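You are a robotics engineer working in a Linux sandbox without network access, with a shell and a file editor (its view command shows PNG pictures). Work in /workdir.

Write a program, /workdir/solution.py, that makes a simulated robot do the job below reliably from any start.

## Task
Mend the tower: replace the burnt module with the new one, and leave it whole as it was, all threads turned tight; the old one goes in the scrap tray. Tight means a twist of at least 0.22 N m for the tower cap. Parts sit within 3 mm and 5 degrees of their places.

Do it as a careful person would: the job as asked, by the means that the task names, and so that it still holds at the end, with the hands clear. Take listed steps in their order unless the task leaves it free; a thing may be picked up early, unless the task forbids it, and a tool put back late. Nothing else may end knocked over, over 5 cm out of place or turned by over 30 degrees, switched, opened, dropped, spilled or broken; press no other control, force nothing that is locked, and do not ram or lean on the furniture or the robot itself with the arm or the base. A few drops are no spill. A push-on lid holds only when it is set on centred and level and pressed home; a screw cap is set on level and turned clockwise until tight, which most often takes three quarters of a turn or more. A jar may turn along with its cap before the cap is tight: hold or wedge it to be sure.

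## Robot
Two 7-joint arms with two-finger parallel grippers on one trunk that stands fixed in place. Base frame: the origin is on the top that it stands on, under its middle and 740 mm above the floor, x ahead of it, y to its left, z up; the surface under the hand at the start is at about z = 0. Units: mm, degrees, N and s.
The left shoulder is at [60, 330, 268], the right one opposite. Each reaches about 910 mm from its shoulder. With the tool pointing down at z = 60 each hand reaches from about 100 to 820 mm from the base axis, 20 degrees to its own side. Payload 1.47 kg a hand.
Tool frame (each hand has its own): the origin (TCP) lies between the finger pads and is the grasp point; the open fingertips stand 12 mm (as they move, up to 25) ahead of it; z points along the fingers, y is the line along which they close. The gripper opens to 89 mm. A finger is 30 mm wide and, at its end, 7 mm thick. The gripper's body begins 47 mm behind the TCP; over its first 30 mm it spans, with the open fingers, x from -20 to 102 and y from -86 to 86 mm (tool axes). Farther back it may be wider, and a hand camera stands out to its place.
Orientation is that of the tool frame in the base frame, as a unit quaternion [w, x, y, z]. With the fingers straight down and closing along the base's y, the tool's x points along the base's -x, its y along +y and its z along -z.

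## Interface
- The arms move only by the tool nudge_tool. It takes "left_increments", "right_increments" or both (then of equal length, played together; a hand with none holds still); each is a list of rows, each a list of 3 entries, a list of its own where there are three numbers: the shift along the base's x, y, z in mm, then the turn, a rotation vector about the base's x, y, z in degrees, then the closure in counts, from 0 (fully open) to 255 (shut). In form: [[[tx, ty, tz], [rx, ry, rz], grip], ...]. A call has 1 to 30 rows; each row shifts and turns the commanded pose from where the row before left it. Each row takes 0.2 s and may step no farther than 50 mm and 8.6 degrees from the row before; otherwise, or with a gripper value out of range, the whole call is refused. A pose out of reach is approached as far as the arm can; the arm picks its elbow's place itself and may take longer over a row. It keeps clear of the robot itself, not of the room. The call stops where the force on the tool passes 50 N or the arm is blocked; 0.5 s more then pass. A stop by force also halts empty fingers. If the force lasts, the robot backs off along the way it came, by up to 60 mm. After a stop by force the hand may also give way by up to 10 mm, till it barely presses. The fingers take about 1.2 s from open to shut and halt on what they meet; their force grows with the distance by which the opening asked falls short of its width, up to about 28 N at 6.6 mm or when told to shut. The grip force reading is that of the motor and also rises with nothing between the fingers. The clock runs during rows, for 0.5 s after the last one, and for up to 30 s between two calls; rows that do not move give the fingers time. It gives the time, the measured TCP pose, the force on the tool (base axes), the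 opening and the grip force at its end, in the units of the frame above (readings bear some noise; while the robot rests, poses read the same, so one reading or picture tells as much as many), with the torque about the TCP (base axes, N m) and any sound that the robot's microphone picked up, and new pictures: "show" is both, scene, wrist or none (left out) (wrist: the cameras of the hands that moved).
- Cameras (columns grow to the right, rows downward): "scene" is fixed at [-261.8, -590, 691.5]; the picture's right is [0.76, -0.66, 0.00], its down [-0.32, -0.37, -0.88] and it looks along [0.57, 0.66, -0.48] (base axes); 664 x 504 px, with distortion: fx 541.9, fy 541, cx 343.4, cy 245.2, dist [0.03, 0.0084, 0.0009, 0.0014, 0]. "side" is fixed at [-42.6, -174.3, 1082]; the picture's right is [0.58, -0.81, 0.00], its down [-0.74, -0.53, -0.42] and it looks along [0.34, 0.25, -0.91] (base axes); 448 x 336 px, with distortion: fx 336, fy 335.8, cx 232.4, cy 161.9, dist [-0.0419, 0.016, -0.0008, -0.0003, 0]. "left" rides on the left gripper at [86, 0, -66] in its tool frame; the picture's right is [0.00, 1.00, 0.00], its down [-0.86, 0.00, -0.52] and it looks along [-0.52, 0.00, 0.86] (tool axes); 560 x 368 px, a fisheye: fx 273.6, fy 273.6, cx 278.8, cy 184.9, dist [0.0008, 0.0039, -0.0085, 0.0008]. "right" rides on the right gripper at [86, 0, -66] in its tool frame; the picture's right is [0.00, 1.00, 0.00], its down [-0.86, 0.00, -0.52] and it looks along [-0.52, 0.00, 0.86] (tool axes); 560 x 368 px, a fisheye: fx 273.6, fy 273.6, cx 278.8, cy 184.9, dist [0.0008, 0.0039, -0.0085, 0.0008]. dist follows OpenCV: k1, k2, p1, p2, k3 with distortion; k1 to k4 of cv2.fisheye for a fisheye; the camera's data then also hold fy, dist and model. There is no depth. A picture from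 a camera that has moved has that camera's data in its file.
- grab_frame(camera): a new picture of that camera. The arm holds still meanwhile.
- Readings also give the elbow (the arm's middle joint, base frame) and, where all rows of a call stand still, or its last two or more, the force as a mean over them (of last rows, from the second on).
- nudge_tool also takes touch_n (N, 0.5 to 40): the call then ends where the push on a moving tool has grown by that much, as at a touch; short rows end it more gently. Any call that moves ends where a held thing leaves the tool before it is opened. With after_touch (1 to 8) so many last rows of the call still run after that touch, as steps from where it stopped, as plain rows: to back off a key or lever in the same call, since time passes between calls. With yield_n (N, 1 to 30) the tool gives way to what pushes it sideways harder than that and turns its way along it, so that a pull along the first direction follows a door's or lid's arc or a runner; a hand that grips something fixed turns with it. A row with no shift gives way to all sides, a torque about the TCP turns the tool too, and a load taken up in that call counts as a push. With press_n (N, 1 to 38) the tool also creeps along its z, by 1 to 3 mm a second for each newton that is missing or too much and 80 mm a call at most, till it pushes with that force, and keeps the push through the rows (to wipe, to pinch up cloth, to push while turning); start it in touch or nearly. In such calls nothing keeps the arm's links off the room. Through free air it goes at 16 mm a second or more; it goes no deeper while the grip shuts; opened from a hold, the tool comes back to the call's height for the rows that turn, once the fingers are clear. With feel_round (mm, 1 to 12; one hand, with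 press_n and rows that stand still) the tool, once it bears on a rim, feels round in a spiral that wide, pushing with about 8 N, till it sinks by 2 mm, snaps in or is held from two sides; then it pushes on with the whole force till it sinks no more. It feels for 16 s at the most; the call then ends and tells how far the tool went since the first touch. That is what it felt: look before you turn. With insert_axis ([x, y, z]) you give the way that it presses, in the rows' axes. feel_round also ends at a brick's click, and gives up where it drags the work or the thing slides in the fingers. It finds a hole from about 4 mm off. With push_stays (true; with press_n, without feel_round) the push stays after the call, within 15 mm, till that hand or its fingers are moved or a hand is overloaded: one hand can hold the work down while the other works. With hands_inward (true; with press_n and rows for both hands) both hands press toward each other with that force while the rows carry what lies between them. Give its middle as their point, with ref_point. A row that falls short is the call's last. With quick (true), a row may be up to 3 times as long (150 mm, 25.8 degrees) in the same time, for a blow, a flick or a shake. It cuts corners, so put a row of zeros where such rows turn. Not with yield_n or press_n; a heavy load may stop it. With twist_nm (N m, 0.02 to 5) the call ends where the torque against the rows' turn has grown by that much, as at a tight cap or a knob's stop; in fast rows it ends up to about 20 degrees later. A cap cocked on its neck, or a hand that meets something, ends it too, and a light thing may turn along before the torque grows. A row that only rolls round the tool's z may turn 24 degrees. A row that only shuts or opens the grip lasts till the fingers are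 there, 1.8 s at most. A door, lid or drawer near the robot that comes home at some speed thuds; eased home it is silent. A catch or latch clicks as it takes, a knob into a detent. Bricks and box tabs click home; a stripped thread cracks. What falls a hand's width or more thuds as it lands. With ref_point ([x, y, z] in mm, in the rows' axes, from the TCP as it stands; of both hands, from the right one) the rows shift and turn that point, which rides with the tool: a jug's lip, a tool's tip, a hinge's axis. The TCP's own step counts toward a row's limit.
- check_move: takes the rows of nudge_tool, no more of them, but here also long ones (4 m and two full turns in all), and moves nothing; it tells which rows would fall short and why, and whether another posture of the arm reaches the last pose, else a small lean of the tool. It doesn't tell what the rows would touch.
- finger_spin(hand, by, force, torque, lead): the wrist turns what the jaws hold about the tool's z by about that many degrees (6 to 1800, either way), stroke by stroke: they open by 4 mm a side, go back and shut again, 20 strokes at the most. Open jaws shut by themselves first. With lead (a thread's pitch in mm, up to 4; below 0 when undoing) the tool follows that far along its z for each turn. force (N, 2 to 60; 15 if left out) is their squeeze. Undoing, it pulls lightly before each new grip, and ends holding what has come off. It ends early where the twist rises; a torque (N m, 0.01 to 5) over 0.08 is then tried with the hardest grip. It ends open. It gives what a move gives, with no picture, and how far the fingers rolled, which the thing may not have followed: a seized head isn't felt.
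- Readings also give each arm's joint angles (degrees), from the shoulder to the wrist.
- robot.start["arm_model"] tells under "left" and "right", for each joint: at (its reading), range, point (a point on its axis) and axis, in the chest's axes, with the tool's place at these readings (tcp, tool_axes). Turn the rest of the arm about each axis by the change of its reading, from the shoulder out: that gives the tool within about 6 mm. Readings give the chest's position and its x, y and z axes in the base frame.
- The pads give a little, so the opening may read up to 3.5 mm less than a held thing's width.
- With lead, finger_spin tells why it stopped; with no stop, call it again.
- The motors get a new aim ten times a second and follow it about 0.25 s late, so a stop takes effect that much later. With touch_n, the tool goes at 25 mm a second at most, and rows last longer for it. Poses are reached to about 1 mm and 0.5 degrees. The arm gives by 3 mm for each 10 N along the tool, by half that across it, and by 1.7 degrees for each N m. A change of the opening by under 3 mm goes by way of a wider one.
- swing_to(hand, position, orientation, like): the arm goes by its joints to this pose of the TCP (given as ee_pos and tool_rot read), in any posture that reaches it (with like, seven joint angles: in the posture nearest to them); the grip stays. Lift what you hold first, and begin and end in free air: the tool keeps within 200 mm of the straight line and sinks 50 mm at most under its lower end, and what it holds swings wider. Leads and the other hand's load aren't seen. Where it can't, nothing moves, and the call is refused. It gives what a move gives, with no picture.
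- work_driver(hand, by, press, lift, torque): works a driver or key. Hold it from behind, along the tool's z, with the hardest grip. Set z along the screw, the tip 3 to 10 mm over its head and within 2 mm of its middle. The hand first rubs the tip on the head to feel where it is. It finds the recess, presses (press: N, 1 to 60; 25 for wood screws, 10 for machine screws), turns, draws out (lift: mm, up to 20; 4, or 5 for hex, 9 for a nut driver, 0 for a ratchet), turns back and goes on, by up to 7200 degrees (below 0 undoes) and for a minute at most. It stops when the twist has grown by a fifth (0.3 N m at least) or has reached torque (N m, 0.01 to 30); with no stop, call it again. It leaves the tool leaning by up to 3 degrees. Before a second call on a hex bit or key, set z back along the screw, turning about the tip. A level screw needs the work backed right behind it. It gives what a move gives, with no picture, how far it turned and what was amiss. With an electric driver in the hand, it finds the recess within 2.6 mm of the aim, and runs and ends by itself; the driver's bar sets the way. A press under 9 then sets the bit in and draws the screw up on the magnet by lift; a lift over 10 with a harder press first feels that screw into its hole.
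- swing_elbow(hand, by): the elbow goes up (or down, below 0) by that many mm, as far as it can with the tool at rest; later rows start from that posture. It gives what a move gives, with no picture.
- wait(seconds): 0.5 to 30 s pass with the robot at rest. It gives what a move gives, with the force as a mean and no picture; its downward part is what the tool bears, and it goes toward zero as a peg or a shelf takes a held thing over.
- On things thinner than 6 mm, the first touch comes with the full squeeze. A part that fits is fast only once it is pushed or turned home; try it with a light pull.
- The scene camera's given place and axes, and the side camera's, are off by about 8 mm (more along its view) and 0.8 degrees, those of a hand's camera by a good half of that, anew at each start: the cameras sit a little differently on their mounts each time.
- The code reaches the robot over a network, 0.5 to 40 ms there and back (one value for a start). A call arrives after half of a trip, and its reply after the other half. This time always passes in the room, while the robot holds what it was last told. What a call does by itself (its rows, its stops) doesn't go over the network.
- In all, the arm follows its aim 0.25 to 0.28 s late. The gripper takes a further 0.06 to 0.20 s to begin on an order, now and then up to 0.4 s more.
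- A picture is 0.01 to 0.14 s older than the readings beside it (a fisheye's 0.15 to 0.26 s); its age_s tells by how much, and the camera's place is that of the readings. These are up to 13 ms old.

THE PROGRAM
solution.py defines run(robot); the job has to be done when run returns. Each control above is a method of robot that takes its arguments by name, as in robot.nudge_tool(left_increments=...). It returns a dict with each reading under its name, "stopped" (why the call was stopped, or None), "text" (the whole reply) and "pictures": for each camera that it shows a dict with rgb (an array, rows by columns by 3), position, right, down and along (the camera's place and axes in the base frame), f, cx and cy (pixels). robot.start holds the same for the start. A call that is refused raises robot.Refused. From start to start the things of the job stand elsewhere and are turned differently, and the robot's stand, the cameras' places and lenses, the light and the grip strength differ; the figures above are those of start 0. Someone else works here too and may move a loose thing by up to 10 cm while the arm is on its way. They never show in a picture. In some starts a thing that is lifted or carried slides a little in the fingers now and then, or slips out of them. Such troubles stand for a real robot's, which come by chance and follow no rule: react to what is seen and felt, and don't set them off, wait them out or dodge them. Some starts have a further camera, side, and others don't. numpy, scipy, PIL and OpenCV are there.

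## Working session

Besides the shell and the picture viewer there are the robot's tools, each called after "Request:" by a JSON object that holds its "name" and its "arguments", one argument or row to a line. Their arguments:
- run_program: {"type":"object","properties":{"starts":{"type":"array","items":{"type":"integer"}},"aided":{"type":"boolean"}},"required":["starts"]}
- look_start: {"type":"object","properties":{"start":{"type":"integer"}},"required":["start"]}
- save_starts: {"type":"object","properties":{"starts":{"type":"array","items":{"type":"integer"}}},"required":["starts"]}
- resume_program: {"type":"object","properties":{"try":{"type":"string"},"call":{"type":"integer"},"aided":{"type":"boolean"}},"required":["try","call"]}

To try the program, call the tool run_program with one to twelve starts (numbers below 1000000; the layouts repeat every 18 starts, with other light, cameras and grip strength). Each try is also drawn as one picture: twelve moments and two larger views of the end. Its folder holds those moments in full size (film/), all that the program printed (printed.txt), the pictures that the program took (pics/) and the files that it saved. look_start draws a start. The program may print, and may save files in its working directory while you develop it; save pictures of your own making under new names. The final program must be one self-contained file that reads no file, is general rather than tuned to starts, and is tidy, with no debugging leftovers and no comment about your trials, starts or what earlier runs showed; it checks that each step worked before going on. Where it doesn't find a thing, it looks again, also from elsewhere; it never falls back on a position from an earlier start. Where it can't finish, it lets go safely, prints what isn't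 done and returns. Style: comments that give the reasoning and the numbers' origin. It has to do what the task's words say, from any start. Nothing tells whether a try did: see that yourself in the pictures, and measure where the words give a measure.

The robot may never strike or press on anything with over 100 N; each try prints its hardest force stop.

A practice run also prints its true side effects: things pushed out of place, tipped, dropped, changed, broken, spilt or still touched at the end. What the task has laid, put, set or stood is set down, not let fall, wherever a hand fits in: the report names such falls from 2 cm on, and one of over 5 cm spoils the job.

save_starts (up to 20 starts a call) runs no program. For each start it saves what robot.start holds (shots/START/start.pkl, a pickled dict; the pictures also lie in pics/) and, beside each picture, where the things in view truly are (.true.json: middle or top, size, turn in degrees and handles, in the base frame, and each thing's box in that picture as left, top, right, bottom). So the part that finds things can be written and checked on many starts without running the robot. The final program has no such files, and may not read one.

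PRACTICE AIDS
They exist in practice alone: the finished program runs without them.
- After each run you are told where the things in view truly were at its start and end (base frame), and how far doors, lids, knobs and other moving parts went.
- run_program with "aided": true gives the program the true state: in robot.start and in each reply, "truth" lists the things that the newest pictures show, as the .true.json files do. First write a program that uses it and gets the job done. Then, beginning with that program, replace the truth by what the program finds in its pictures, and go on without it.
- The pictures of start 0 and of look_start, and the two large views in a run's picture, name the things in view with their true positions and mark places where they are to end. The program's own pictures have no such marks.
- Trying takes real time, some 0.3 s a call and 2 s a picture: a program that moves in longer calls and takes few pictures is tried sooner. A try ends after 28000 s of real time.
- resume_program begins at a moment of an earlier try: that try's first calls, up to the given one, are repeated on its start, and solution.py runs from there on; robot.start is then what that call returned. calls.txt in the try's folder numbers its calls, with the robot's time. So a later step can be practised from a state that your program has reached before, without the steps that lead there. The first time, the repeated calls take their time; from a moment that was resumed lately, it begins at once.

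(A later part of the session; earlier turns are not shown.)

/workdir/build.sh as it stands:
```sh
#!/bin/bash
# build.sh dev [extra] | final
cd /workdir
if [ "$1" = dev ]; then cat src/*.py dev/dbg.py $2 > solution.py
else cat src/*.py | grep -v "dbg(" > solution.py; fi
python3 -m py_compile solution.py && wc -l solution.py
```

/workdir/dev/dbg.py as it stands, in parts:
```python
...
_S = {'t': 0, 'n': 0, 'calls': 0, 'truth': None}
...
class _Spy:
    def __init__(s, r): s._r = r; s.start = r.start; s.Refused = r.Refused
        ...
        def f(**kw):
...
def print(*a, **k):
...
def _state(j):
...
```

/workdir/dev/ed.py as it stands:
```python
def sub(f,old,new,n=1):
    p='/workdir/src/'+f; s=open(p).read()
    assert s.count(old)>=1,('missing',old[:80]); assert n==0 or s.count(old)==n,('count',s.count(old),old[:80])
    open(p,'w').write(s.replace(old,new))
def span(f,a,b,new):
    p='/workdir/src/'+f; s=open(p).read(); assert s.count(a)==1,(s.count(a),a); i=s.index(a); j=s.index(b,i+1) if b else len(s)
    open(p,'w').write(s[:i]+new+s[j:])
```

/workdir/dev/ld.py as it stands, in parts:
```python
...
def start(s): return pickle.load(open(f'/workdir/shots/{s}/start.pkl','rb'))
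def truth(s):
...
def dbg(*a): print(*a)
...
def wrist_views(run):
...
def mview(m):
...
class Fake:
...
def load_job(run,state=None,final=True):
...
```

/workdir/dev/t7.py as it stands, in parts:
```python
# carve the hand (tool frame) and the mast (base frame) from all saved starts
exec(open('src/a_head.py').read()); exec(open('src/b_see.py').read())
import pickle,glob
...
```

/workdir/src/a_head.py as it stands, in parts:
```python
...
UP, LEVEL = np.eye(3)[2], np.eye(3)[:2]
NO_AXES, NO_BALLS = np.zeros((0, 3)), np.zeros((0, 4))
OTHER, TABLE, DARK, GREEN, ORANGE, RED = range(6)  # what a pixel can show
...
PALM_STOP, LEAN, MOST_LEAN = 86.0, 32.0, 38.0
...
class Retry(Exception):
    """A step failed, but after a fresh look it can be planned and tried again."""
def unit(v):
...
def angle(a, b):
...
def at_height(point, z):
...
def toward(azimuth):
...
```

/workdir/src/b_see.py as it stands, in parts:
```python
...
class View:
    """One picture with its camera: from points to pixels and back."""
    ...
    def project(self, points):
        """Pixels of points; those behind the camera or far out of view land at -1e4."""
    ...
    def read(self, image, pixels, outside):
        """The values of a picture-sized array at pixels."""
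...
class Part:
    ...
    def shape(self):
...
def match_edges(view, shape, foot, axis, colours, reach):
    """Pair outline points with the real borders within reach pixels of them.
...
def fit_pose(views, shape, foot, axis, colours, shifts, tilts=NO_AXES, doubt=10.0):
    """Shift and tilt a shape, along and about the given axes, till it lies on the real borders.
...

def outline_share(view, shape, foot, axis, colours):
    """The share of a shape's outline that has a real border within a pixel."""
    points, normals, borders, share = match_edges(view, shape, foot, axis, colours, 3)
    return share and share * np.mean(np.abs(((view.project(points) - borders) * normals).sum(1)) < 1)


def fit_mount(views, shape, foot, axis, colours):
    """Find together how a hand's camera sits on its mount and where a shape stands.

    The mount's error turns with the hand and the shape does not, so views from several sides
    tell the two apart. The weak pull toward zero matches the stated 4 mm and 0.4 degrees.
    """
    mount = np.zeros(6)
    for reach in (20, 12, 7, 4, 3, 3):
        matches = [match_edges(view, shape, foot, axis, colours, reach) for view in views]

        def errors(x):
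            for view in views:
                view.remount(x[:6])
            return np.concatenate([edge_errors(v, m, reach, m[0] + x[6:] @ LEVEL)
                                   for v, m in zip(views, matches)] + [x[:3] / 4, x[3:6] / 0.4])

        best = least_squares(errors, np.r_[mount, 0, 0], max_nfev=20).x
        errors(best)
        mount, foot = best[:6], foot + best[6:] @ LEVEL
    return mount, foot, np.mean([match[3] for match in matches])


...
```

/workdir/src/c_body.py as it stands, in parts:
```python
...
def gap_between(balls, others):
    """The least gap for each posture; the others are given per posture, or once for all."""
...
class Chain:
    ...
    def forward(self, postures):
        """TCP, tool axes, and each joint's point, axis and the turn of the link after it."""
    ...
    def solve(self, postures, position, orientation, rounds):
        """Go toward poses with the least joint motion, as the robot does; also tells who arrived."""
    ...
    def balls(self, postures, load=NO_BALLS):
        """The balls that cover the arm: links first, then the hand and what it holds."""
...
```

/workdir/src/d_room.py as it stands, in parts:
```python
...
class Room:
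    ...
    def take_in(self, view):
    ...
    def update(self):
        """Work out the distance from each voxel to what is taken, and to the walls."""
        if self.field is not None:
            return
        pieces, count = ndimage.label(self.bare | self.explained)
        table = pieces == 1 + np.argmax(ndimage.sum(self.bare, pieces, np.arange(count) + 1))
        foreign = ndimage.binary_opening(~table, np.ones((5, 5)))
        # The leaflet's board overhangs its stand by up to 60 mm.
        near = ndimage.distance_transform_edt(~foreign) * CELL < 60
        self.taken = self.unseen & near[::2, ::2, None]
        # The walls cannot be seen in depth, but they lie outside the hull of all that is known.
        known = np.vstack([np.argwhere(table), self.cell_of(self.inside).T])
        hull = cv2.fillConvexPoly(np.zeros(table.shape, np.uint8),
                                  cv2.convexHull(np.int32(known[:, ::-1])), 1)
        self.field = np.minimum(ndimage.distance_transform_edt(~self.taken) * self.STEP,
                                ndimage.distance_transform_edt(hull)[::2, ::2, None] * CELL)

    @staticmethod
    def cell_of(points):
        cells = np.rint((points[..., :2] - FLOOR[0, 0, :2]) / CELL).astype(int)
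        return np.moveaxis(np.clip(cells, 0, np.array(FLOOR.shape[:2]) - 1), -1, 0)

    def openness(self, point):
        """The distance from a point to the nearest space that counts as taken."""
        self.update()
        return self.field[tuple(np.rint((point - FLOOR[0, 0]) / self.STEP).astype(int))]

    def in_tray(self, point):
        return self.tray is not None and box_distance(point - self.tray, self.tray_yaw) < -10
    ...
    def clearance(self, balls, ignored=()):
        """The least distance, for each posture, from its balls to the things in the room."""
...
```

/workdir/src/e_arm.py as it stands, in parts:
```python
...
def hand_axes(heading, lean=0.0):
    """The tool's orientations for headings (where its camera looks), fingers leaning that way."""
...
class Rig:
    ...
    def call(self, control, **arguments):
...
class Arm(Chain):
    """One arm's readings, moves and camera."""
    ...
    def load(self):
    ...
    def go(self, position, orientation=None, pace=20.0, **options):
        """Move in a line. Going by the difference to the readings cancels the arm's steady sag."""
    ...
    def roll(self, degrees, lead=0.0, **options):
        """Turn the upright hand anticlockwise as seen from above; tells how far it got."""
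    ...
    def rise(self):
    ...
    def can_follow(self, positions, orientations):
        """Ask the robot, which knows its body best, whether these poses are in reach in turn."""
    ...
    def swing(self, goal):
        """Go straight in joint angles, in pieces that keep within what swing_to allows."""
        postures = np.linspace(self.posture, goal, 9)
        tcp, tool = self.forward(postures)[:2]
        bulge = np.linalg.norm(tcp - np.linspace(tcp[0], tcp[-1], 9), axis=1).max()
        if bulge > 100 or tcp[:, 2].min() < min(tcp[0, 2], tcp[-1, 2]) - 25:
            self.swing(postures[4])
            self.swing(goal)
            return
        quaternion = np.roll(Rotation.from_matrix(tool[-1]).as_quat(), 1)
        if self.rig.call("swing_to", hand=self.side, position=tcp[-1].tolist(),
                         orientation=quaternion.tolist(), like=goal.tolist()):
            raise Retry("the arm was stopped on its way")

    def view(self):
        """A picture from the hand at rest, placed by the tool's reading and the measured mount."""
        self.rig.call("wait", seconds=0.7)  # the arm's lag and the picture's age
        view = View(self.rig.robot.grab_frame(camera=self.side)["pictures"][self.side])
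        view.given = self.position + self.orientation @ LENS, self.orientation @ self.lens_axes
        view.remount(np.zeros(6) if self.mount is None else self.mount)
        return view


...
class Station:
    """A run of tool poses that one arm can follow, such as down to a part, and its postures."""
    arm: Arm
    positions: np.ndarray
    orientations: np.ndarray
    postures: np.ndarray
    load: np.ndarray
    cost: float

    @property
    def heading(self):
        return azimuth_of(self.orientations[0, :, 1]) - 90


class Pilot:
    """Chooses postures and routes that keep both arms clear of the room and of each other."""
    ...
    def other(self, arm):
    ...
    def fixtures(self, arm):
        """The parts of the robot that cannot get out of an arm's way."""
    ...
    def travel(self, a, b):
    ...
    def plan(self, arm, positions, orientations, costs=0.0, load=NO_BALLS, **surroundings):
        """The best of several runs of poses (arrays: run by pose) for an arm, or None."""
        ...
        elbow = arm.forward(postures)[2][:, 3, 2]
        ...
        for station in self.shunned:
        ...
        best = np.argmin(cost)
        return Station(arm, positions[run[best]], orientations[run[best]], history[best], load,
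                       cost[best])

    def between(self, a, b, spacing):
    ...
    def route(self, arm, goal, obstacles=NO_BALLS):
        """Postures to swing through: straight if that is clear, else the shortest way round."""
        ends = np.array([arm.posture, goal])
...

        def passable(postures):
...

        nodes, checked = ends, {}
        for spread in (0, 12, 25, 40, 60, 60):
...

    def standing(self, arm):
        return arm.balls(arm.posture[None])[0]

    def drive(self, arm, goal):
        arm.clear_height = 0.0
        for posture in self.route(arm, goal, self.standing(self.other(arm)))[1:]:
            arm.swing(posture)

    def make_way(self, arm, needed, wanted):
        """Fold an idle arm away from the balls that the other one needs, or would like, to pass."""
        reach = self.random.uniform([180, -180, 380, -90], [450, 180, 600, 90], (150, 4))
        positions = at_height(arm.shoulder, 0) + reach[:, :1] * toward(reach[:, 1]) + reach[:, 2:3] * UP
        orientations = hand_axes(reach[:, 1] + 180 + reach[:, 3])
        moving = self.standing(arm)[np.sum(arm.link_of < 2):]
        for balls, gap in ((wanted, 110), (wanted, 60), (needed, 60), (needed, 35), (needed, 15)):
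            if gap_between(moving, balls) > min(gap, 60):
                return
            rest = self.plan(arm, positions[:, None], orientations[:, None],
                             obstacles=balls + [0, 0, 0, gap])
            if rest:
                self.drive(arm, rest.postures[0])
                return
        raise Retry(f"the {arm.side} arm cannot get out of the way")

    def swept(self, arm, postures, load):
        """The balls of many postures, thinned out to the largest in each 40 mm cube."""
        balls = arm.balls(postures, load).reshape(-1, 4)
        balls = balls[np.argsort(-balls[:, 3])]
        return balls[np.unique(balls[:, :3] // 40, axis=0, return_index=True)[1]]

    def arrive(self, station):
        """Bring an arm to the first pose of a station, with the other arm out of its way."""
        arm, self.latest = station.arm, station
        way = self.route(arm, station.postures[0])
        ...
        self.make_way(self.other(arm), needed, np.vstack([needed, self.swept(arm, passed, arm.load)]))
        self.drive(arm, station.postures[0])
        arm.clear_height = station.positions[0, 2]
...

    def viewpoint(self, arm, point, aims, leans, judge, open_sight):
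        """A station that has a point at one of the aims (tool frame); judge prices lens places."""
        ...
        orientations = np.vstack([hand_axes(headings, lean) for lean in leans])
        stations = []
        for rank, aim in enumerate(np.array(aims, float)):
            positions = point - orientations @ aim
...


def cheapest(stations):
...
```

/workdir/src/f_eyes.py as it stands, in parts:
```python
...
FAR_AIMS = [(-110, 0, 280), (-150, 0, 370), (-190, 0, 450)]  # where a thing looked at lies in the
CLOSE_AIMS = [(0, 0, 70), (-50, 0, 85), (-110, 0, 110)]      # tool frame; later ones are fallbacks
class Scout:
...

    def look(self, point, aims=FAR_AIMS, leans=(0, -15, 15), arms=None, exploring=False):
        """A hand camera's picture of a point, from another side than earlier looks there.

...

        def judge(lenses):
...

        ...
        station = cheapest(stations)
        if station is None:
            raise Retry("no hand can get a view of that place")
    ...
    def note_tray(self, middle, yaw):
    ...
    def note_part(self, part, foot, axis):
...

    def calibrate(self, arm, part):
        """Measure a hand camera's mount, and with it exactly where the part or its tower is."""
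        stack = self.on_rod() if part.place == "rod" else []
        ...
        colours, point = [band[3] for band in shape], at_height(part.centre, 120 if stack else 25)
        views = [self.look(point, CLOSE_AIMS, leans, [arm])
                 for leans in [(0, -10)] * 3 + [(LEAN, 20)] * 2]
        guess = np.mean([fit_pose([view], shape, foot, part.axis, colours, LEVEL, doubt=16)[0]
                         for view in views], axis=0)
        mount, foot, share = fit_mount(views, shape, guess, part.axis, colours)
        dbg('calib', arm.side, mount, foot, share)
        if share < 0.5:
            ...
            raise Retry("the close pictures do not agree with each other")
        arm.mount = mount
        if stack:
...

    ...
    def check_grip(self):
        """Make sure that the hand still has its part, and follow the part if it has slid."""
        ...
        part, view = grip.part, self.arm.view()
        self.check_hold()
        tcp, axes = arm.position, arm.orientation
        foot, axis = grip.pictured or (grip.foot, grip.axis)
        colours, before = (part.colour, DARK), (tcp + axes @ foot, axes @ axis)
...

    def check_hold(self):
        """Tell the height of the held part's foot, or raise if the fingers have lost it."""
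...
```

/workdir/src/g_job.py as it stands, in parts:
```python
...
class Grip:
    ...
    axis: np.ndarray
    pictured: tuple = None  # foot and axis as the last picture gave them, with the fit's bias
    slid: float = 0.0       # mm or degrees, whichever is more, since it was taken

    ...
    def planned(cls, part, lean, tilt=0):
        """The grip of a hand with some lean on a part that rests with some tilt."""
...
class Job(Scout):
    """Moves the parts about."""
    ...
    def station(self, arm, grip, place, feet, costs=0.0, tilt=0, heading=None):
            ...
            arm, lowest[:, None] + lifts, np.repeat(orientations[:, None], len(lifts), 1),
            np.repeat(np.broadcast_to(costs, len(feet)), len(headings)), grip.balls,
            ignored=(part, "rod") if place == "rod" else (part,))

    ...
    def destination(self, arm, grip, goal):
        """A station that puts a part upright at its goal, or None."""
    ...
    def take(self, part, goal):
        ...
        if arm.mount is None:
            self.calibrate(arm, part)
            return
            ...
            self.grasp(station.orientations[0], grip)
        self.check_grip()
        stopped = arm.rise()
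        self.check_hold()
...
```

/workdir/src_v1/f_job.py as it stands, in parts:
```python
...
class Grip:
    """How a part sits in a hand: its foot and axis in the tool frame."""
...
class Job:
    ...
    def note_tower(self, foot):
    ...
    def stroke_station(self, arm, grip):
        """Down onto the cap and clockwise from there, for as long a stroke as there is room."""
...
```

```bash
cd /workdir; cat >> dev/dbg.py <<'EOF'
def _ri(self, msg):
    Exception.__init__(self, msg); dbg('RETRY', msg); j = _S.get('job')
    if j and _S.setdefault('dumps', 0) < 12:
        _S['dumps'] += 1; st = _state(j); g = j.arm.grip; l = j.pilot.latest
        _pk.dump(dict(st, start=_S['start'], reading={k: v for k, v in j.rig.reading.items() if k != 'pictures'}, route=_S.get('route'),
                      grip=g and (j.parts.index(g.part), g.foot, g.axis), latest=l and (j.arms.index(l.arm), l.positions, l.orientations, l.postures, l.load, l.cost)), open(f"retry_{_S['calls']}.pkl", 'wb'))
Retry.__init__ = _ri
_route = Pilot.route
def _r(self, arm, goal, obstacles=NO_BALLS):
    _S['route'] = self.arms.index(arm), goal, obstacles
    return _route(self, arm, goal, obstacles)
Pilot.route = _r
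EOF
cat >> dev/ld.py <<'EOF'
def load_retry(f):
    st=pickle.load(open(f,'rb')); r=Fake(); r.start=st['start']; j=Job(r)
    for p, d in zip(j.parts, st['parts']): p.__dict__.update(d)
    for p, d in zip(j.arms, st['arms']): p.__dict__.update(d)
    j.room.__dict__.update(st['room']); j.rig.reading=st['reading']; j.arm=j.arms[st['arm']]; j.looks=st['looks']
    if st['grip']: j.arm.grip=Grip(j.parts[st['grip'][0]],*st['grip'][1:])
    if st['latest']: j.pilot.latest=Station(j.arms[st['latest'][0]],*st['latest'][1:])
    j.last_route=st['route']
    return j
def fake_moves(j):
    """swings only change the readings"""
    j.rig.reading=dict(j.rig.reading)
    def swing(self,goal):
        tcp,tool=self.forward(goal[None])[:2]; r=self.rig.reading
        r[self.side+'_joint angles']=goal; r[self.side+'_ee_pos']=tcp[0]; r[self.side+'_tool_rot']=np.roll(Rotation.from_matrix(tool[0]).as_quat(),1); j.swings=getattr(j,'swings',0)+1
    Arm.swing=swing; Arm.can_follow=lambda *a:True
EOF
cat > /tmp/p.py <<'EOF'
exec(open('dev/ld.py').read())
run='runs/013_start13'
j=load_job(run,0,False); fake_moves(j)
for p in j.rig.robot.start['pictures'].values(): v=View(p); j.room.take_in(v)
for m in list(wrist_views(run).values())[:3]: j.room.take_in(mview(m))
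j.note_tower(np.array([41,-196.,0]),[])
L,R=j.arms
L.swing(np.array([-27,-23,108,91,7,80,82.])); R.swing(np.array([-121,40,151,94,-21,120,113.]))
for arm in j.arms:
    s=j.pilot.viewpoint(arm,np.array([50,-490,20.]),FAR_AIMS,(0,-15,15),lambda l:0,True); print(arm.side,s and (s.cost,s.positions,s.postures))
    t=time.time()
    try: j.pilot.arrive(s)
    except Retry as e: print(e)
    print(time.time()-t, L.posture,R.posture)
EOF
python3 /tmp/p.py; sed -n 17,22p runs/013_start13/log.txt | cut -c1-150
```

```text
left (np.float64(4.93149406158641), array([[ 176.37, -363.63,  261.99]]), array([[ 62.83,  48.18,  29.81,  48.26, -10.01,  78.33, 128.19]]))
the right arm found no clear route
1.5902879238128662 [-27. -23. 108.  91.   7.  80.  82.] [-121.   40.  151.   94.  -21.  120.  113.]
right (np.float64(3.7121031544438665), array([[ 258.41, -610.33,  338.57]]), array([[-152.36,   35.23,  122.87,  110.03,  -27.5 ,  105.76,    5.75]]))
the left arm found no clear route
2.558140516281128 [-27. -23. 108.  91.   7.  80.  82.] [-121.   40.  151.   94.  -21.  120.  113.]
[25 52s]   swing left [155. -89. 262.] [-64.  -0. 136. 110.  10.  81.  39.] off 10
[27 53s] search scrap tray [ 0.  0. 20.] 0.0 [array([-315., -325.,    0.]), np.float64(30.0)]
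[30 59s]   swing left [145. -89. 262.] [-45.   6. 133. 116. -18.  77. -56.] 
[32 61s] search scrap tray [300.   0.  20.] 0.0 [array([ 175., -725.,    0.]), np.float64(102.0)]
[35 67s]   swing right [ 215. -114.  636.] [-21.  15. 125.  42. -39. 147.  45.] 
[36 70s]   swing right [ -66. -192.  651.] [ 63.  -8.  43.  34.  16. 156. -24.] 
```

```bash
cd /workdir; cat >> dev/ld.py <<'EOF'
def why(j,arm,q,load=NO_BALLS,ignored=()):
    p=j.pilot; postures=np.atleast_2d(q); balls = arm.balls(postures, load)
    link = np.r_[arm.link_of, np.full(balls.shape[1] - len(arm.link_of), 7)]
    padded = balls + np.outer((link == 3) | (link == 4), [0, 0, 0, 20])
    return np.c_[p.room.clearance(padded[:, link > 2], ignored), gap_between(balls[:, link > 1], p.fixtures(arm)), gap_between(balls[:, link > 1], p.standing(p.other(arm))),
       gap_between(balls[:, link == 7], balls[:, link < 6]), gap_between(balls[:, (link == 5) | (link == 6)], balls[:, link < 3]), arm.forward(postures)[1][:,2,2]*100, arm.forward(postures)[0]].round()
EOF
cat >> /tmp/p.py <<'EOF'
print('room fixt other hand-self self toolz tcp')
print(why(j,L,L.posture),why(j,R,R.posture))
_route=Pilot.route
def rr(self,arm,goal,obstacles=NO_BALLS):
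    try: return _route(self,arm,goal,obstacles)
    except Retry:
        print('FAIL',arm.side,goal,len(obstacles)); print(why(j,arm,np.linspace(arm.posture,goal,8))); raise
Pilot.route=rr
for arm in j.arms:
    s=j.pilot.viewpoint(arm,np.array([50,-490,20.]),FAR_AIMS,(0,-15,15),lambda l:0,True)
    try: j.pilot.arrive(s)
    except Retry as e: print(e)
EOF
python3 /tmp/p.py | tail -22
```

```text
left (np.float64(4.93149406158641), array([[ 176.37, -363.63,  261.99]]), array([[ 62.83,  48.18,  29.81,  48.26, -10.01,  78.33, 128.19]]))
the right arm found no clear route
1.7666630744934082 [-27. -23. 108.  91.   7.  80.  82.] [-121.   40.  151.   94.  -21.  120.  113.]
right (np.float64(3.7121031544438665), array([[ 258.41, -610.33,  338.57]]), array([[-152.36,   35.23,  122.87,  110.03,  -27.5 ,  105.76,    5.75]]))
the left arm found no clear route
3.0143303871154785 [-27. -23. 108.  91.   7.  80.  82.] [-121.   40.  151.   94.  -21.  120.  113.]
room fixt other hand-self self toolz tcp
[[  32.   40.   39.   79.  165.  -97.   78. -195.  320.]] [[  32.  318.   76.   79.  180. -100.  320. -358.  512.]]
FAIL right [ 68.45 -48.2   36.68 117.51  27.18 102.86 -65.14] 88
[[  32.  318.   76.   79.  180. -100.  320. -358.  512.]
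 [  23.  294.   53.   79.  167.  -96.  342. -226.  431.]
 [  32.  268.   25.   79.  155.  -87.  293. -117.  360.]
 [  27.  197.  -21.   79.  146.  -81.  211.  -51.  312.]
 [  10.   93.  -55.   79.  140.  -80.  120.  -22.  291.]
 [   3.  -12.  -56.   79.  138.  -86.   27.  -19.  298.]
 [  19.  -53.  -26.   79.  139.  -95.  -68.  -46.  333.]
 [  20.   31.   22.   79.  144. -100. -152. -116.  391.]]
the right arm found no clear route
```

```bash
cd /workdir; cat > /tmp/e.py <<'EOF'
exec(open('/workdir/dev/ed.py').read())
span('e_arm.py','        nodes, checked = ends, {}','    def standing(','''        def advance(tree, target):
            """Grow a tree of ways toward a posture, stopping well short of what is in the way."""
            way = min(tree, key=lambda way: self.travel(way[-1], target))
            line = self.between(way[-1], target, 2.0)
            clear = np.argmin(np.r_[passable(line), False])
            if clear == len(line) or clear > 5:
                way = way + [line[-1 if clear == len(line) else clear * 2 // 3]]
                tree.append(way)
            return way

        # Two trees, one from each end, reach for random postures over the ends and for each other.
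        lifted = np.vstack([arm.solve(ends, end_tcps + lift * UP, end_tools, 10)[0]
                            for lift in (60, 130, 220, 320)])
        trees = [[[ends[0]]], [[ends[1]]]]
        for attempt in range(400):
            side, blend = attempt % 2, self.random.random()
            target = (blend * self.random.choice(lifted) + (1 - blend) * self.random.choice(lifted)
                      + self.random.normal(0, self.random.uniform(0, min(10 + attempt, 70)), 7))
            target = [*ends, *lifted, target][min(attempt, 2 + len(lifted))]
            out = advance(trees[side], np.clip(target, arm.limits[0] + 5, arm.limits[1] - 5))
            back = advance(trees[1 - side], out[-1])
            if np.allclose(out[-1], back[-1]):
                break
        else:
            raise Retry(f"the {arm.side} arm found no clear route")
        way, corners = (out + back[-2::-1])[::-1 if side else 1], []
        while len(way) > 1:  # cut all the corners that can be cut
            way = way[next(i for i in range(len(way) - 1, 0, -1)
                           if i == 1 or passable(self.between(way[0], way[i], 2.0)).all()):]
            corners.append(way[0])
        return corners

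''')
sub('e_arm.py','''"""Postures to swing through: straight if that is clear, else the shortest way round."""''','''"""Postures to swing through to a goal: straight if that is clear, else round about."""''')
sub('e_arm.py','self.standing(self.other(arm)))[1:]:','self.standing(self.other(arm))):')
span('e_arm.py','    def make_way(','    def swept(','''    def make_way(self, arm, needed, wanted):
        """Fold an idle arm away from the balls that the other one needs, or would like, to pass."""
        radius, bearing, height, heading = self.random.uniform(
            [180, -180, 360, -90], [450, 180, 620, 90], (150, 4)).T
        positions = (at_height(arm.shoulder, 0) + radius[:, None] * toward(bearing)
                     + height[:, None] * UP)
        orientations = hand_axes(bearing + 180 + heading)
        outward = unit(arm.shoulder * [5, 1, 0])  # ahead and to its own side it is least in the way
        moving, rests = self.standing(arm)[np.sum(arm.link_of < 2):], []
        demands = ((wanted, 110), (wanted, 60), (needed, 60), (needed, 35), (needed, 15))
        for rank, (balls, gap) in enumerate(demands):
            if gap_between(moving, balls) > min(gap, 60):
                rests.append(Station(arm, None, None, [arm.posture], NO_BALLS, rank + 3))
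                break
            rests.append(self.plan(arm, positions[:, None], orientations[:, None],
                                   rank + 1 - toward(bearing) @ outward, arm.load,
                                   obstacles=balls + [0, 0, 0, gap]))
        for rest in sorted(filter(None, rests), key=lambda rest: rest.cost)[:3]:
            with suppress(Retry):
                return self.drive(arm, rest.postures[0])
        raise Retry(f"the {arm.side} arm cannot get out of the way")

''')
sub('e_arm.py','''        arm.clear_height = 0.0
        for posture in self.route(arm, goal, self.standing(self.other(arm))):
            arm.swing(posture)
''','''        arm.clear_height = 0.0
        if self.travel(arm.posture, goal) > 0.5:
            for posture in self.route(arm, goal, self.standing(self.other(arm))):
                arm.swing(posture)
''')
span('e_arm.py','        arm, self.latest = station.arm, station','        self.drive(arm, station.postures[0])','''        arm, other, self.latest = station.arm, self.other(station.arm), station
        needed = self.swept(arm, station.postures, arm.load)
        way = [arm.posture, *self.route(arm, station.postures[0]), station.postures[0]]
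        passed = np.vstack([self.between(a, b, 15.0) for a, b in zip(way, way[1:])])
        try:
            self.make_way(other, needed, np.vstack([needed, self.swept(arm, passed, arm.load)]))
        except Retry:  # this arm hems the other one in, so it has to step back first
            self.make_way(arm, self.standing(other), self.standing(other) + [0, 0, 0, 150])
            self.make_way(other, needed, needed)
''')
sub('e_arm.py','''    postures: np.ndarray
    load: np.ndarray
''','''    postures: np.ndarray
''')
sub('e_arm.py','[arm.posture], NO_BALLS, rank + 3','[arm.posture], rank + 3')
sub('e_arm.py','''history[best], load,
                       cost[best])''','''history[best], cost[best])''')
sub('g_job.py','''len(headings)), grip.balls,
''','''len(headings)),
''')
span('f_eyes.py','        stations = []\n        for arm in arms','        if station is None:','''        station = self.pilot.viewpoint(self.arm, point, aims, leans, judge, not exploring)
        if either_arm and (station is None or station.cost > 6):  # changing arms takes long
            station = cheapest([station, self.pilot.viewpoint(
                self.pilot.other(self.arm), point, aims, leans, lambda lenses: judge(lenses) + 3,
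                not exploring)])
''')
sub('f_eyes.py','arms=None, exploring=False','either_arm=True, exploring=False')
sub('f_eyes.py','''        views = [self.look(point, CLOSE_AIMS, leans, [arm])
                 for leans in [(0, -10)] * 3 + [(LEAN, 20)] * 2]
''','''        # A shift along the camera's axis shows only in what lies far from the picture's middle.
        views = [self.look(point, np.add(CLOSE_AIMS, aside), leans, either_arm=False)
                 for aside, leans in (((0, 0, 0), (0, -10)), ((20, 110, 0), (0, -10)),
                                      ((20, -110, 0), (0, -10)), ((70, 0, 0), (0, 10)),
                                      ((0, 0, 0), (LEAN, 20)))]
''')
sub('f_eyes.py','def calibrate(self, arm, part):\n        """Measure a hand','def calibrate(self, part):\n        """Measure the hand')
sub('f_eyes.py',"dbg('calib', arm.side","dbg('calib', self.arm.side")
sub('f_eyes.py',"        arm.mount = mount","        self.arm.mount = mount")
sub('g_job.py','self.calibrate(arm, part)','self.calibrate(part)')
span('f_eyes.py','        tcp, axes = arm.position, arm.orientation\n','    def check_hold','''        tcp, axes, colours = arm.position, arm.orientation, (part.colour, DARK)
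        before = tcp + axes @ grip.foot, axes @ grip.axis
        # Between flat pads a cylinder can only tip about the tool's y.
        now = fit_pose([view], part.shape, *before, colours, axes.T, axes.T[1:2], doubt=8)
        old, new = (outline_share(view, part.shape, *pose, colours, 2.0) for pose in (before, now))
        slid = max(np.linalg.norm(now[0] - before[0]), angle(now[1], before[1]))
        dbg('grip', part.name, 'dfoot', (now[0] - before[0]) @ axes, 'dang', angle(now[1], before[1]), 'shares', old, new, 'open', arm.read('opening'))
        if slid > 1.5 and old < 0.65 * new and new > 0.3:  # the old pose fits clearly worse
            grip.foot, grip.axis = (now[0] - tcp) @ axes * [1, 0, 1], now[1] @ axes
            grip.slid += slid
            dbg('SLID', grip.slid)
        return view

''')
sub('g_job.py','''    pictured: tuple = None  # foot and axis as the last picture gave them, with the fit's bias
    slid: float = 0.0       # mm''','''    slid: float = 0.0  # mm''')
sub('g_job.py','''        self.check_grip()
        stopped = arm.rise()''','''        self.check_hold()
        stopped = arm.rise()''')
span('b_see.py','def outline_share(','def fit_mount','''def outline_share(view, shape, foot, axis, colours, pixels=1.0):
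    """The share of a shape's outline that has a real border within so many pixels."""
    points, normals, borders, share = match_edges(view, shape, foot, axis, colours, 3)
    offsets = ((view.project(points) - borders) * normals).sum(1)
    return share and share * np.mean(np.abs(offsets) < pixels)


''')
EOF
python3 /tmp/e.py; sed -i 's/l.postures, l.load, l.cost/l.postures, l.cost/' dev/dbg.py
cat > dev/t11.py <<'EOF'
# random tours of stations with both arms in a saved room
exec(open('dev/ld.py').read())
run=sys.argv[1]; j=load_job(run); fake_moves(j); T=truth(int(run.split('start')[-1]))
j.note_tower(at_height(T['tower cap']['centre'],0),[j.burnt,j.orange,j.red,j.cap]); j.note_tray(at_height(T['scrap tray']['centre'],0),T['scrap tray']['yaw']); j.note_part(j.new,at_height(T['new module']['centre'],0),UP)
rg=np.random.default_rng(1); fails=0; t0=time.time()
for i in range(int(sys.argv[2])):
    arm=j.arms[rg.integers(2)]; k=rg.integers(6); site=[j.room.tower,j.new.foot,j.room.tray][rg.integers(3)]
    low=Grip.planned(j.new,LEAN)
    s=[lambda:j.pilot.viewpoint(arm,at_height(site,20),FAR_AIMS,(0,-15,15),lambda l:rg.random(len(l))*4,True),lambda:j.pilot.viewpoint(arm,at_height(j.room.tower,120),CLOSE_AIMS,(0,-15,15),lambda l:rg.random(len(l))*4,True),
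       lambda:j.destination(arm,Grip.planned(j.cap,0),'rod'),lambda:j.destination(arm,low,'rod'),lambda:j.destination(arm,low,'tray'),lambda:j.station(arm,low,'table',[j.new.foot])][k]()
    if not s: print('(none',arm.side,k,end=') '); continue
    t=time.time(); j.swings=0
    try: j.pilot.arrive(s); print(f'{arm.side[0]}{k}:{j.swings}/{time.time()-t:.0f}s',end=' ')
    except Retry as e: print('\nFAIL',arm.side,k,e,round(time.time()-t)); fails+=1
print('\nfails',fails,time.time()-t0)
EOF
python3 dev/t11.py runs/013_start13 40 > /tmp/a.txt & python3 dev/t11.py runs/013_start7 40; wait; cat /tmp/a.txt
```

```text
l3:4/1s r0:3/1s r0:1/0s r5:3/0s l5:4/2s l4:3/0s r5:4/1s l5:5/1s r1:6/1s l4:5/2s r3:6/2s l5:6/2s l5:0/0s r2:5/2s r5:6/1s r5:1/0s l0:4/1s l3:1/0s r5:5/1s r1:2/0s (none left 2) r3:3/0s r5:2/0s l3:4/1s l4:5/1s (none left 2) r1:5/1s r2:3/0s r5:4/0s r2:4/0s r0:2/0s l3:4/2s r1:4/1s r3:2/0s r1:2/0s r3:2/0s r1:1/0s r5:2/0s l4:3/0s l5:8/2s 
fails 0 37.170772075653076
l3:6/2s r0:4/1s r0:2/1s r5:1/1s (none left 5) (none left 4) r5:1/1s (none left 5) r1:2/1s (none left 2) (none right 2) (none left 4) (none left 5) (none left 5) r0:1/0s l0:4/1s l1:1/0s (none left 4) r1:4/1s r5:5/1s r3:3/1s r4:4/0s r5:5/3s (none left 4) r0:3/1s r4:2/0s l1:4/1s l0:4/1s r4:5/2s r3:3/1s (none left 5) l1:6/2s r4:4/1s (none left 5) (none left 5) (none right 2) r1:3/1s (none right 2) (none left 2) r1:1/0s 
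fails 0 30.941075325012207
```

```bash
cd /workdir; ./build.sh dev; cat > dev/lg.sh <<'EOF'
#!/bin/bash
# short log: run [pattern to drop]
grep -v "swing\|undo\|PRINT Trying\|${2:-zzzz}" /workdir/runs/$1/log.txt | sed 's/np.float64//g; s/array//g; s/  */ /g' | cut -c1-${W:-150}
EOF
chmod +x dev/lg.sh
```

```text
1800 solution.py
```

Request:
{"name": "run_program", "arguments": {
  "starts": [13,7],
  "aided": true
}}

```text
start 13: the program ran to its end; ended at 179 s after 99 calls; force stops 0; side effects: none; picture: runs/014_start13/film.png
truly, at the start (base frame, mm): new module middle [15.0, 105.0, 19.0], turned -20.0 degrees; orange module middle [40.0, -200.0, 72.0], turned 90.0 degrees; red module middle [40.0, -200.0, 104.0], turned 90.0 degrees; tower cap middle [40.0, -200.0, 128.0], turned 90.0 degrees; burnt module middle [40.0, -200.0, 41.0], turned 90.0 degrees; scrap top [50.0, -490.0, 4.0], turned 90.0 degrees
truly, at the end (base frame, mm): new module middle [15.0, 105.0, 19.0], turned -20.0 degrees; orange module middle [40.0, -200.0, 72.0], turned 90.0 degrees; red module middle [40.0, -200.0, 104.0], turned 90.0 degrees; tower cap middle [40.0, -200.0, 128.0], turned 90.0 degrees; burnt module middle [40.0, -200.0, 41.0], turned 90.0 degrees; scrap top [50.0, -490.0, 4.0], turned 90.0 degrees; tower leaflet middle [-177.0, -246.0, 133.0], turned 86.0 degrees; scrap tray middle [50.0, -490.0, 15.0], turned 90.0 degrees
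Trying again: no hand can get at the cap.
Trying again: no hand can get at the cap.
Trying again: no hand can get at the cap.
Trying again: swing_to was refused: it found no way there; nothing moved.
Trying again: swing_to was refused: it found no way there; nothing moved.
Trying again: swing_to was refused: it found no way there; nothing moved.
Trying again: swing_to was refused: it found no way there; nothing moved.
Trying again: swing_to was refused: it found no way there; nothing moved.
Trying again: the left arm found no clear route.
Trying again: swing_to was refused: it found no way there; nothing moved.
Stopped: ten attempts at one step failed. Not done: unscrew the cap; take off the red module; take off the orange module; put the burnt module in the scrap tray; fit the new module; put the orange module back; put the red module back; screw the cap on tight.
sim 170 s, 99 calls, real 128 s, cpu 37 s

start 7: the program crashed; ended at 205 s after 129 calls; force stops 0; side effects: st cap is still touched; picture: runs/014_start7/film.png
truly, at the start (base frame, mm): new module middle [270.0, 212.0, 19.0], turned 62.0 degrees; orange module middle [260.0, 300.0, 72.0], turned -90.0 degrees; red module middle [260.0, 300.0, 104.0], turned -90.0 degrees; tower cap middle [260.0, 300.0, 128.0], turned -90.0 degrees; burnt module middle [260.0, 300.0, 41.0], turned -90.0 degrees; scrap top [250.0, 590.0, 4.0], turned -90.0 degrees; tower leaflet middle [452.0, 365.0, 133.0], turned -87.0 degrees; scrap tray middle [250.0, 590.0, 15.0], turned -90.0 degrees
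truly, at the end (base frame, mm): new module middle [270.0, 212.0, 19.0], turned 62.0 degrees; orange module middle [260.0, 300.0, 73.0], turned -90.0 degrees; red module middle [260.0, 300.0, 105.0], turned -90.0 degrees; tower cap middle [260.0, 301.0, 179.0], turned 91.0 degrees; burnt module middle [260.0, 300.0, 41.0], turned -90.0 degrees; scrap top [250.0, 590.0, 4.0], turned -90.0 degrees; tower leaflet middle [452.0, 365.0, 133.0], turned -87.0 degrees; scrap tray middle [250.0, 590.0, 15.0], turned -90.0 degrees
sim 205 s, 129 calls, real 153 s, cpu 16 s
Traceback (most recent call last):
  File "solution.py", line 1740, in run
    try: _run(_Spy(robot))
         ~~~~^^^^^^^^^^^^^
  File "solution.py", line 1688, in run
    job.persist(*step)
    ~~~~~~~~~~~^^^^^^^
  File "solution.py", line 1758, in _p
    try: return _persist(self, step, *a)
                ~~~~~~~~^^^^^^^^^^^^^^^^
  File "solution.py", line 1434, in persist
    return step(*arguments)
  File "solution.py", line 1468, in bring
    self.put(goal)
    ~~~~~~~~^^^^^^
  File "solution.py", line 1531, in put
    self.check_grip()
    ~~~~~~~~~~~~~~~^^
  File "solution.py", line 1248, in check_grip
    part, view = grip.part, self.arm.view()
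                            ~~~~~~~~~~~~~^^
  File "solution.py", line 1727, in _v
    grip=self.grip and (self.grip.part.name, self.grip.foot, self.grip.axis, self.grip.pictured)), open('views.pkl', 'ab'))
                                                                             ^^^^^^^^^^^^^^^^^^
AttributeError: 'Grip' object has no attribute 'pictured'
```

```bash
cd /workdir; sed -i 's/self.grip.pictured/None/' dev/dbg.py; grep calib runs/014_start7/log.txt; W=130 dev/lg.sh 014_start13 | head -32; grep -B2 -m2 REFUSED runs/014_start13/log.txt | cut -c1-330;  cat > /tmp/p.py <<'EOF'
exec(open('dev/ld.py').read())
fs=sorted(glob.glob('runs/014_start13/retry_*'),key=lambda f:int(f.split('_')[-1][:-4])); print([f[-7:-4] for f in fs])
j=load_retry(fs[-1]); L,R=j.arms; r=j.room; r.update()
print(why(j,L,L.posture),why(j,R,R.posture),L.posture,R.posture)
h=(r.taken*np.arange(1,41)).max(2)
for x in range(100,-200,-20): print('%4d'%x,' '.join('%2d'%h[(x+500)//10,(y+1000)//10] for y in range(60,-500,-20)))
EOF
python3 /tmp/p.py
```

```text
[77 109s] calib right [ 6.91 -1.51 -4.89 -0.17  0.48 -0.49] [260.03 300.09   0.  ] 0.72
[0 0s] == find the tower, the new module and the scrap tray
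[9 17s] search tower [ 40.3 -185.99 20. ] 0.81 [([ 39.94, -197.16, 0. ]), ([0., 0., 1.])]
[19 28s] search scrap tray [ 50. -485. 20.] 0.88 [([ 45., -490., 0.]), (90.0)]
[22 33s] search new module [ 12.71 105.48 20. ] 0.84 [([ 16.88, 106.91, 0. ]), ([0., 0., 1.])]
[22 33s] TRUTH-seen new module [-1.88 -1.91 0.5 ] tilt 0 0
[22 33s] room at [ 39.94 -197.16 0. ] 50.0
[27 42s] room at [ 16.88 106.91 0. ] 120.83
[33 53s] room at [ 45. -490. 0.] 92.2
[41 70s] room at [ 39.94 -197.16 0. ] 50.99
[47 80s] room at [ 16.88 106.91 0. ] 143.18
[47 80s] room at [ 45. -490. 0.] 94.87
[53 92s] == choose an arm
[53 92s] arm left [None, (3.9), None, None]
[53 92s] arm right [None, (5.9), (4.8), (3.4)]
[53 92s] == unscrew the cap
[62 113s] RETRY no hand can get at the cap
[65 117s] RETRY no hand can get at the cap
[68 121s] RETRY no hand can get at the cap
[68 121s] way cap left 0.0 9.33 3.24
[89 156s] calib left [-2.78 2.93 4.96 -0.53 0.13 -0.1 ] [ 39.78 -200.04 0. ] 0.79
[89 156s] way cap left 0.0 7.44 2.69
[90 156s] way cap left 0.0 7.12 2.69
[94 167s] way cap left 0.0 7.83 2.83
[96 170s] way cap left 0.0 7.84 2.86
[97 170s] way cap left 0.0 8.41 2.81
[98 170s] way cap left 0.0 8.45 2.89
[98 170s] RETRY the left arm found no clear route
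[98 170s] way cap left 0.0 9.64 2.88
[99 170s] PRINT Stopped: ten attempts at one step failed. Not done: unscrew the cap; take off the red module; take off the orange 
[89 156s] calib left [-2.78  2.93  4.96 -0.53  0.13 -0.1 ] [  39.78 -200.04    0.  ] 0.79
[89 156s] way cap left 0.0 7.44 2.69
[90 156s] REFUSED swing_to {'hand': 'left', 'position': [72.68722198178227, -179.00762175225674, 498.9357906722753], 'orientation': [0.06999883411606017, 0.9287963799993119, 0.2487381433263664, -0.26564409230607455], 'like': [92.8835866946319, 2.3212043173222696, -19.62669383360918, 77.38914604907887, 31.77442271159964, 92.01 it
--
[92 166s]   swing left [  40. -200.  323.] [ 32.  32.  82.  87. -32.  88. -86.] 
[93 167s]   swing left [  40. -200.  253.] [ 29.  35.  81.  98. -35.  79. -84.] 
[94 167s] REFUSED swing_to {'hand': 'left', 'position': [39.78121419696379, -200.03592837388553, 193.00000000000023], 'orientation': [1.5469673933148456e-16, 0.17364817766693025, 0.9848077530122081, -4.204757046262082e-17], 'like': [29.763753390746615, 38.08441198471357, 77.62715675038731, 103.90597232565284, -39.447201072925 it
['_62', '_65', '_68', '_90', '_94', '_96', '_97', '_98', '_99']
[[  43.   19.    6.   79.  155. -100.   40. -200.  253.]] [[  22.  323.   80.   79.  179. -100.  267. -499.  502.]] [ 29.   33.7  80.4  97.8 -34.   78.  -84.4] [-127.8   50.9  147.1   93.3  -32.2  128.3   61.6]
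 100  0  0  0  0  0  0  0  0  0  0  0  0  0  0  0  0  0  0  0  0  0  0  0  0  0  0  0  0
  80  0  0  0  0  0  0  0  0  0  0  0  0  0  0  0  0  0  0  0  0  0  0  0  0  0  0  0  0
  60  0  0  0  0  0  0  0  0  0  0  0  0  0  0  0  0  0  0  0  0  0  0  0  0  0  0  0  0
  40  0  0  0  0  0  0  0  0  0  0  0  0  0  0  0  0  0  0  0  0  0  0  0  0  0  0  0  0
  20  0  0  0  0  0  0  0  0  0  0  0  0  0  0  0  0  0  0  0  0  0  0  0  0  0  0  0  0
   0  0  0  0  0  0  0  0  0  0  0  0  0  0  0  0  0  0  0  0  0  0  0  0  0  0  0  0  0
 -20  0  0  0  0  0  0  8  0  0  0  0  0  0  0  0  0  0  0  0  0  0  0  0  0  0  0  0  0
 -40  0  0  0  0  0 22 22  0  0  0  0  0  0  0  0  0  0 30 30 26  0  0  0 30  0  0  0  0
 -60  0  0  0  0 30 30 29  0  0  0  0  0  0  0 30  0  0  0  0  0  0  0  0  0  0  0  0  0
 -80  0  0  0  0 30 30 30 30  5  5  5  4  4  4 30 30  3  0 30  0 23  0  0  0  0  0  0  0
-100  0  0  0 13 12 30 20 18  9  9  9 28  8  8 30 30 30 26 26  7  6  6  5  5  5  4  4  0
-120  0  0  0  0  4 30 30 19 13 13 22 21 20 12 30 30 19 28 11 10 10 10  9  9  8 25  7  0
-140  0  0 30  0  8 16 30 20 18 17 26 28 28 28 27 27 26 25 24 23 14 14 13 30 30 30 10  0
-160  0  0 30  9 15 19 21 23 22 21 29 30 30 30 30 30 30 28 26 18 30 23 24 30 30 30 30 30
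-180  0  0  0  0 19 23 25 27 26 25 30 25 30 24 30 30 29 23 22 28 30 30 28 30 30 30 30 30
```

```bash
cd /workdir; grep "REFUSED\|swing" runs/014_start13/log.txt | tail -11 | sed "s/'orientation.*'like//" | cut -c1-200;  cat > /tmp/p.py <<'EOF'
exec(open('dev/ld.py').read())
for c in (90,94,97):
    j=load_retry(f'runs/014_start13/retry_{c}.pkl'); L,R=j.arms; a,goal,obs=j.last_route; arm=j.arms[a]
    print(c,arm.side,L.posture,R.posture,goal); print(why(j,arm,np.linspace(arm.posture,goal,4)))
j=load_retry(f'runs/014_start13/retry_90.pkl'); L,R=j.arms; print(why(j,L,np.linspace(L.posture,[92.9,2.3,-19.6,77.4,31.8,92,L.posture[6]],5)))
EOF
python3 /tmp/p.py
```

```text
[96 170s] RETRY swing_to was refused: it found no way there; nothing moved
[96 170s] PRINT Trying again: swing_to was refused: it found no way there; nothing moved.
[97 170s] REFUSED swing_to {'hand': 'left', 'position': [39.78121419696345, -200.0359283738855, 193.00000000000023], ': [29.353333069843103, 39.47623728668472, 78.82540534575679, 103.75064840453206, -
[97 170s] RETRY swing_to was refused: it found no way there; nothing moved
[97 170s] PRINT Trying again: swing_to was refused: it found no way there; nothing moved.
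[98 170s] REFUSED swing_to {'hand': 'left', 'position': [39.78121419696333, -200.0359283738855, 192.99999999999977], ': [39.16314351818983, 24.326333405538804, 60.9708992519399, 105.37266428012794, -2
[98 170s] RETRY swing_to was refused: it found no way there; nothing moved
[98 170s] PRINT Trying again: swing_to was refused: it found no way there; nothing moved.
[99 170s] REFUSED swing_to {'hand': 'left', 'position': [39.781214196963276, -200.0359283738859, 193.00000000000045], ': [29.059973609539895, 40.618028068155354, 79.77494034587346, 103.62328556413519,
[99 170s] RETRY swing_to was refused: it found no way there; nothing moved
[99 170s] PRINT Trying again: swing_to was refused: it found no way there; nothing moved.
90 left [ 91.5   5.6 -13.4 124.1  43.9  48.8  79. ] [-145.3   44.9  156.8   92.4  -21.1  128.3  121.1] [ 45.64  20.43  52.48 105.73 -18.15  62.69 -95.14]
[[  31.   54.   54.   79.  157.  -85.   73. -179.  179.]
 [  10.   41.   39.   79.  164.  -94.   43. -171.  157.]
 [  -7.   25.    4.   79.  157.  -98.   33. -175.  158.]
 [  21.   11.  -10.   79.  152. -100.   40. -200.  193.]]
94 left [ 29.3  33.7  80.3  97.6 -34.1  78.1 -84.3] [-145.3   45.   156.8   92.4  -21.1  128.3  121.1] [ 29.76  38.08  77.63 103.91 -39.45  71.49 -81.17]
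[[  42.   19.    4.   79.  155. -100.   40. -201.  254.]
 [  35.   11.   -4.   79.  152. -100.   41. -202.  234.]
 [  28.    8.  -11.   79.  149. -100.   41. -201.  213.]
 [  21.   11.  -10.   79.  146. -100.   40. -200.  193.]]
97 left [ 29.   33.7  80.4  97.8 -34.   78.  -84.4] [-127.8   50.9  147.1   93.3  -32.2  128.3   61.6] [ 29.35  39.48  78.83 103.75 -40.88  72.35 -80.3 ]
[[  43.   19.    6.   79.  155. -100.   40. -200.  253.]
 [  35.   11.   -2.   79.  152. -100.   42. -201.  233.]
 [  29.    8.   -9.   79.  149. -100.   41. -201.  213.]
 [  21.   11.   -8.   79.  146. -100.   40. -200.  193.]]
[[  31.   54.   54.   79.  157.  -85.   73. -179.  179.]
 [  41.   18.    5.   79.  173.  -82.   68. -208.  263.]
 [  40.   41.   40.   79.  187.  -82.   66. -217.  346.]
 [  39.  112.  111.   79.  197.  -83.   68. -206.  426.]
 [  39.  180.  171.   79.  205.  -85.   72. -179.  499.]]
```

```bash
cd /workdir; cat > /tmp/e.py <<'EOF'
exec(open('/workdir/dev/ed.py').read())
sub('e_arm.py','''        demands = ((wanted, 110), (wanted, 60), (needed, 60), (needed, 35), (needed, 15))
        for rank, (balls, gap) in enumerate(demands):
            if gap_between(moving, balls) > min(gap, 60):
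                rests.append(Station(arm, None, None, [arm.posture], rank + 3))
                break
''','''        for balls, gap, cost in ((wanted, 110, 0), (wanted, 60, 1), (needed, 50, 3),
                                 (needed, 25, 7), (needed, 5, 14)):
            if gap_between(moving, balls) > min(gap + 5, 70):
                rests.append(Station(arm, None, None, [arm.posture], cost + 3))
                break
''')
sub('e_arm.py','rank + 1 - toward(bearing)','cost + 1 - toward(bearing)')
sub('e_arm.py','''    def swept(self, arm, postures, load):
        """The balls of many postures, thinned out to the largest in each 40 mm cube."""
        balls = arm.balls(postures, load).reshape(-1, 4)''','''    @staticmethod
    def swept(arm, postures, grain):
        """The balls of many postures, thinned out to the largest in each cube of some size."""
        balls = arm.balls(postures, arm.load).reshape(-1, 4)''')
sub('e_arm.py','balls[:, :3] // 40','balls[:, :3] // grain')
sub('e_arm.py','self.swept(arm, station.postures, arm.load)','self.swept(arm, station.postures, 10)')
sub('e_arm.py','self.swept(arm, passed, arm.load)','self.swept(arm, passed, 40)')
sub('d_room.py','''        self.taken = self.unseen & near[::2, ::2, None]
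''','''        self.taken = self.unseen & near[::2, ::2, None]
        for level in range(1, self.taken.shape[2]):  # nothing floats, or overhangs beyond 45 deg
            self.taken[..., level] &= ndimage.binary_dilation(self.taken[..., level - 1])
''')
span('e_arm.py','        if self.rig.call("swing_to"','    def view(','''        try:
            stopped = self.rig.call("swing_to", hand=self.side, position=tcp[-1].tolist(),
                                    orientation=quaternion.tolist(), like=goal.tolist())
        except Retry:  # rows may come nearer to the robot's body than a swing will
            if np.abs(goal - self.posture).max() > 35 or not self.can_follow(tcp[-1:], tool[-1:]):
                raise
            stopped = self.go(tcp[-1], tool[-1], pace=10.0)
        if stopped:
            raise Retry("the arm was stopped on its way")

''')
EOF
python3 /tmp/e.py;  cat > /tmp/p.py <<'EOF'
exec(open('dev/ld.py').read())
for f in ('retry_62','retry_94'):
    j=load_retry(f'runs/014_start13/{f}.pkl'); L,R=j.arms; r=j.room; r.update(); fake_moves(j)
    h=(r.taken*np.arange(1,41)).max(2)
    for x in range(-20,-160,-20): print('%4d'%x,' '.join('%2d'%h[(x+500)//10,(y+1000)//10] for y in range(60,-500,-20)))
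    for arm in (R,L):
        s=j.stroke_station(arm,Grip.planned(j.cap,0)); print(arm.side, s and (s.cost,len(s.positions)*30-90,s.heading))
    if s:
        t=time.time(); j.pilot.arrive(s); print(time.time()-t,R.posture,why(j,R,R.posture)); print(why(j,L,s.postures,ignored=('rod',)))
EOF
python3 /tmp/p.py
```

```text
 -20  0  0  0  0  0 17 17  0  0  0  0  0  0  0  0  0  0  0  0  0  0  0  0  0  0  0  0  0
 -40  0  0  0  0 30 26 25 16  0  0  0  0  0  0  0  0  0  0  0  6  0  0  0  0  0  0  0  0
 -60  0  0  0  0 30 30 29 24  0  0  0  0  0  0  0  0  0  0  0  0  0  0  0  0  0  0  0  0
 -80  0  0  0  0 13 30 22 24  8  7  7  7  6  6  5  5  5  4  4  3  2  2  2  0  0  0  0  0
-100  0  0  0 13 12 18 20 18 15 15 14 13 13 13 12 12 12 12 11 10 10  9  9  8  7  6  4  0
-120  0  0  0  0  8 12 17 22 23 22 22 21 20 20 20 19 19 18 18 17 17 16 14 12 11  9  7  0
-140  0  0  0  7 10 16 18 24 27 29 29 28 28 28 27 27 26 25 24 23 21 19 18 30 30 30 11  0
right None
left (np.float64(6.463154393018269), 60, -40.00000000000002)
1.4385342597961426 [-144.3    55.94  156.73  106.18  -23.58  125.09   50.88] [[  33.  324.   86.   79.  170. -100.  214. -459.  480.]]
[[  51.   31.   12.   79.  146. -100.   40. -197.  193.]
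 [  35.   30.   16.   79.  141. -100.   40. -197.  144.]
 [  37.   18.    2.   79.  141. -100.   40. -197.  144.]
 [  75.   20.    2.   79.  142. -100.   40. -197.  144.]
 [  74.   21.    5.   79.  147. -100.   40. -197.  193.]]
 -20  0  0  0  0  0  0  0  0  0  0  0  0  0  0  0  0  0  0  0  0  0  0  0  0  0  0  0  0
 -40  0  0  0  0  0  0  0  0  0  0  0  0  0  0  0  0  0  0  0  0  0  0  0  0  0  0  0  0
 -60  0  0  0  0  0  0  0  0  0  0  0  0  0  0  0  0  0  0  0  0  0  0  0  0  0  0  0  0
 -80  0  0  0  0  0  3 20 18  5  5  5  4  4  4  3  3  3  0  0  0  0  0  0  0  0  0  0  0
-100  0  0  0  0  0 18 20 18  9  9  9  8  8  8  7  7  7  7  7  7  6  6  5  5  5  4  4  0
-120  0  0  0  0  4 12 17 19 13 13 13 12 12 12 12 12 11 11 11 10 10 10  9  9  8  8  7  0
-140  0  0  0  0  8 16 18 20 18 17 17 17 16 16 16 16 15 15 15 14 14 14 13 30 30 30 10  0
right None
left (np.float64(6.045615235792555), 60, -30.00000000000003)
0.3611483573913574 [-145.3   45.   156.8   92.4  -21.1  128.3  121.1] [[  44.  316.   87.   79.  185. -100.  231. -450.  532.]]
[[  73.   21.   -1.   79.  146. -100.   40. -200.  193.]
 [  71.   23.   14.   79.  142. -100.   40. -200.  144.]
 [  69.   18.    2.   79.  142. -100.   40. -200.  144.]
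 [  75.   15.   -3.   79.  142. -100.   40. -200.  144.]
 [  74.   16.    1.   79.  147. -100.   40. -200.  193.]]
```

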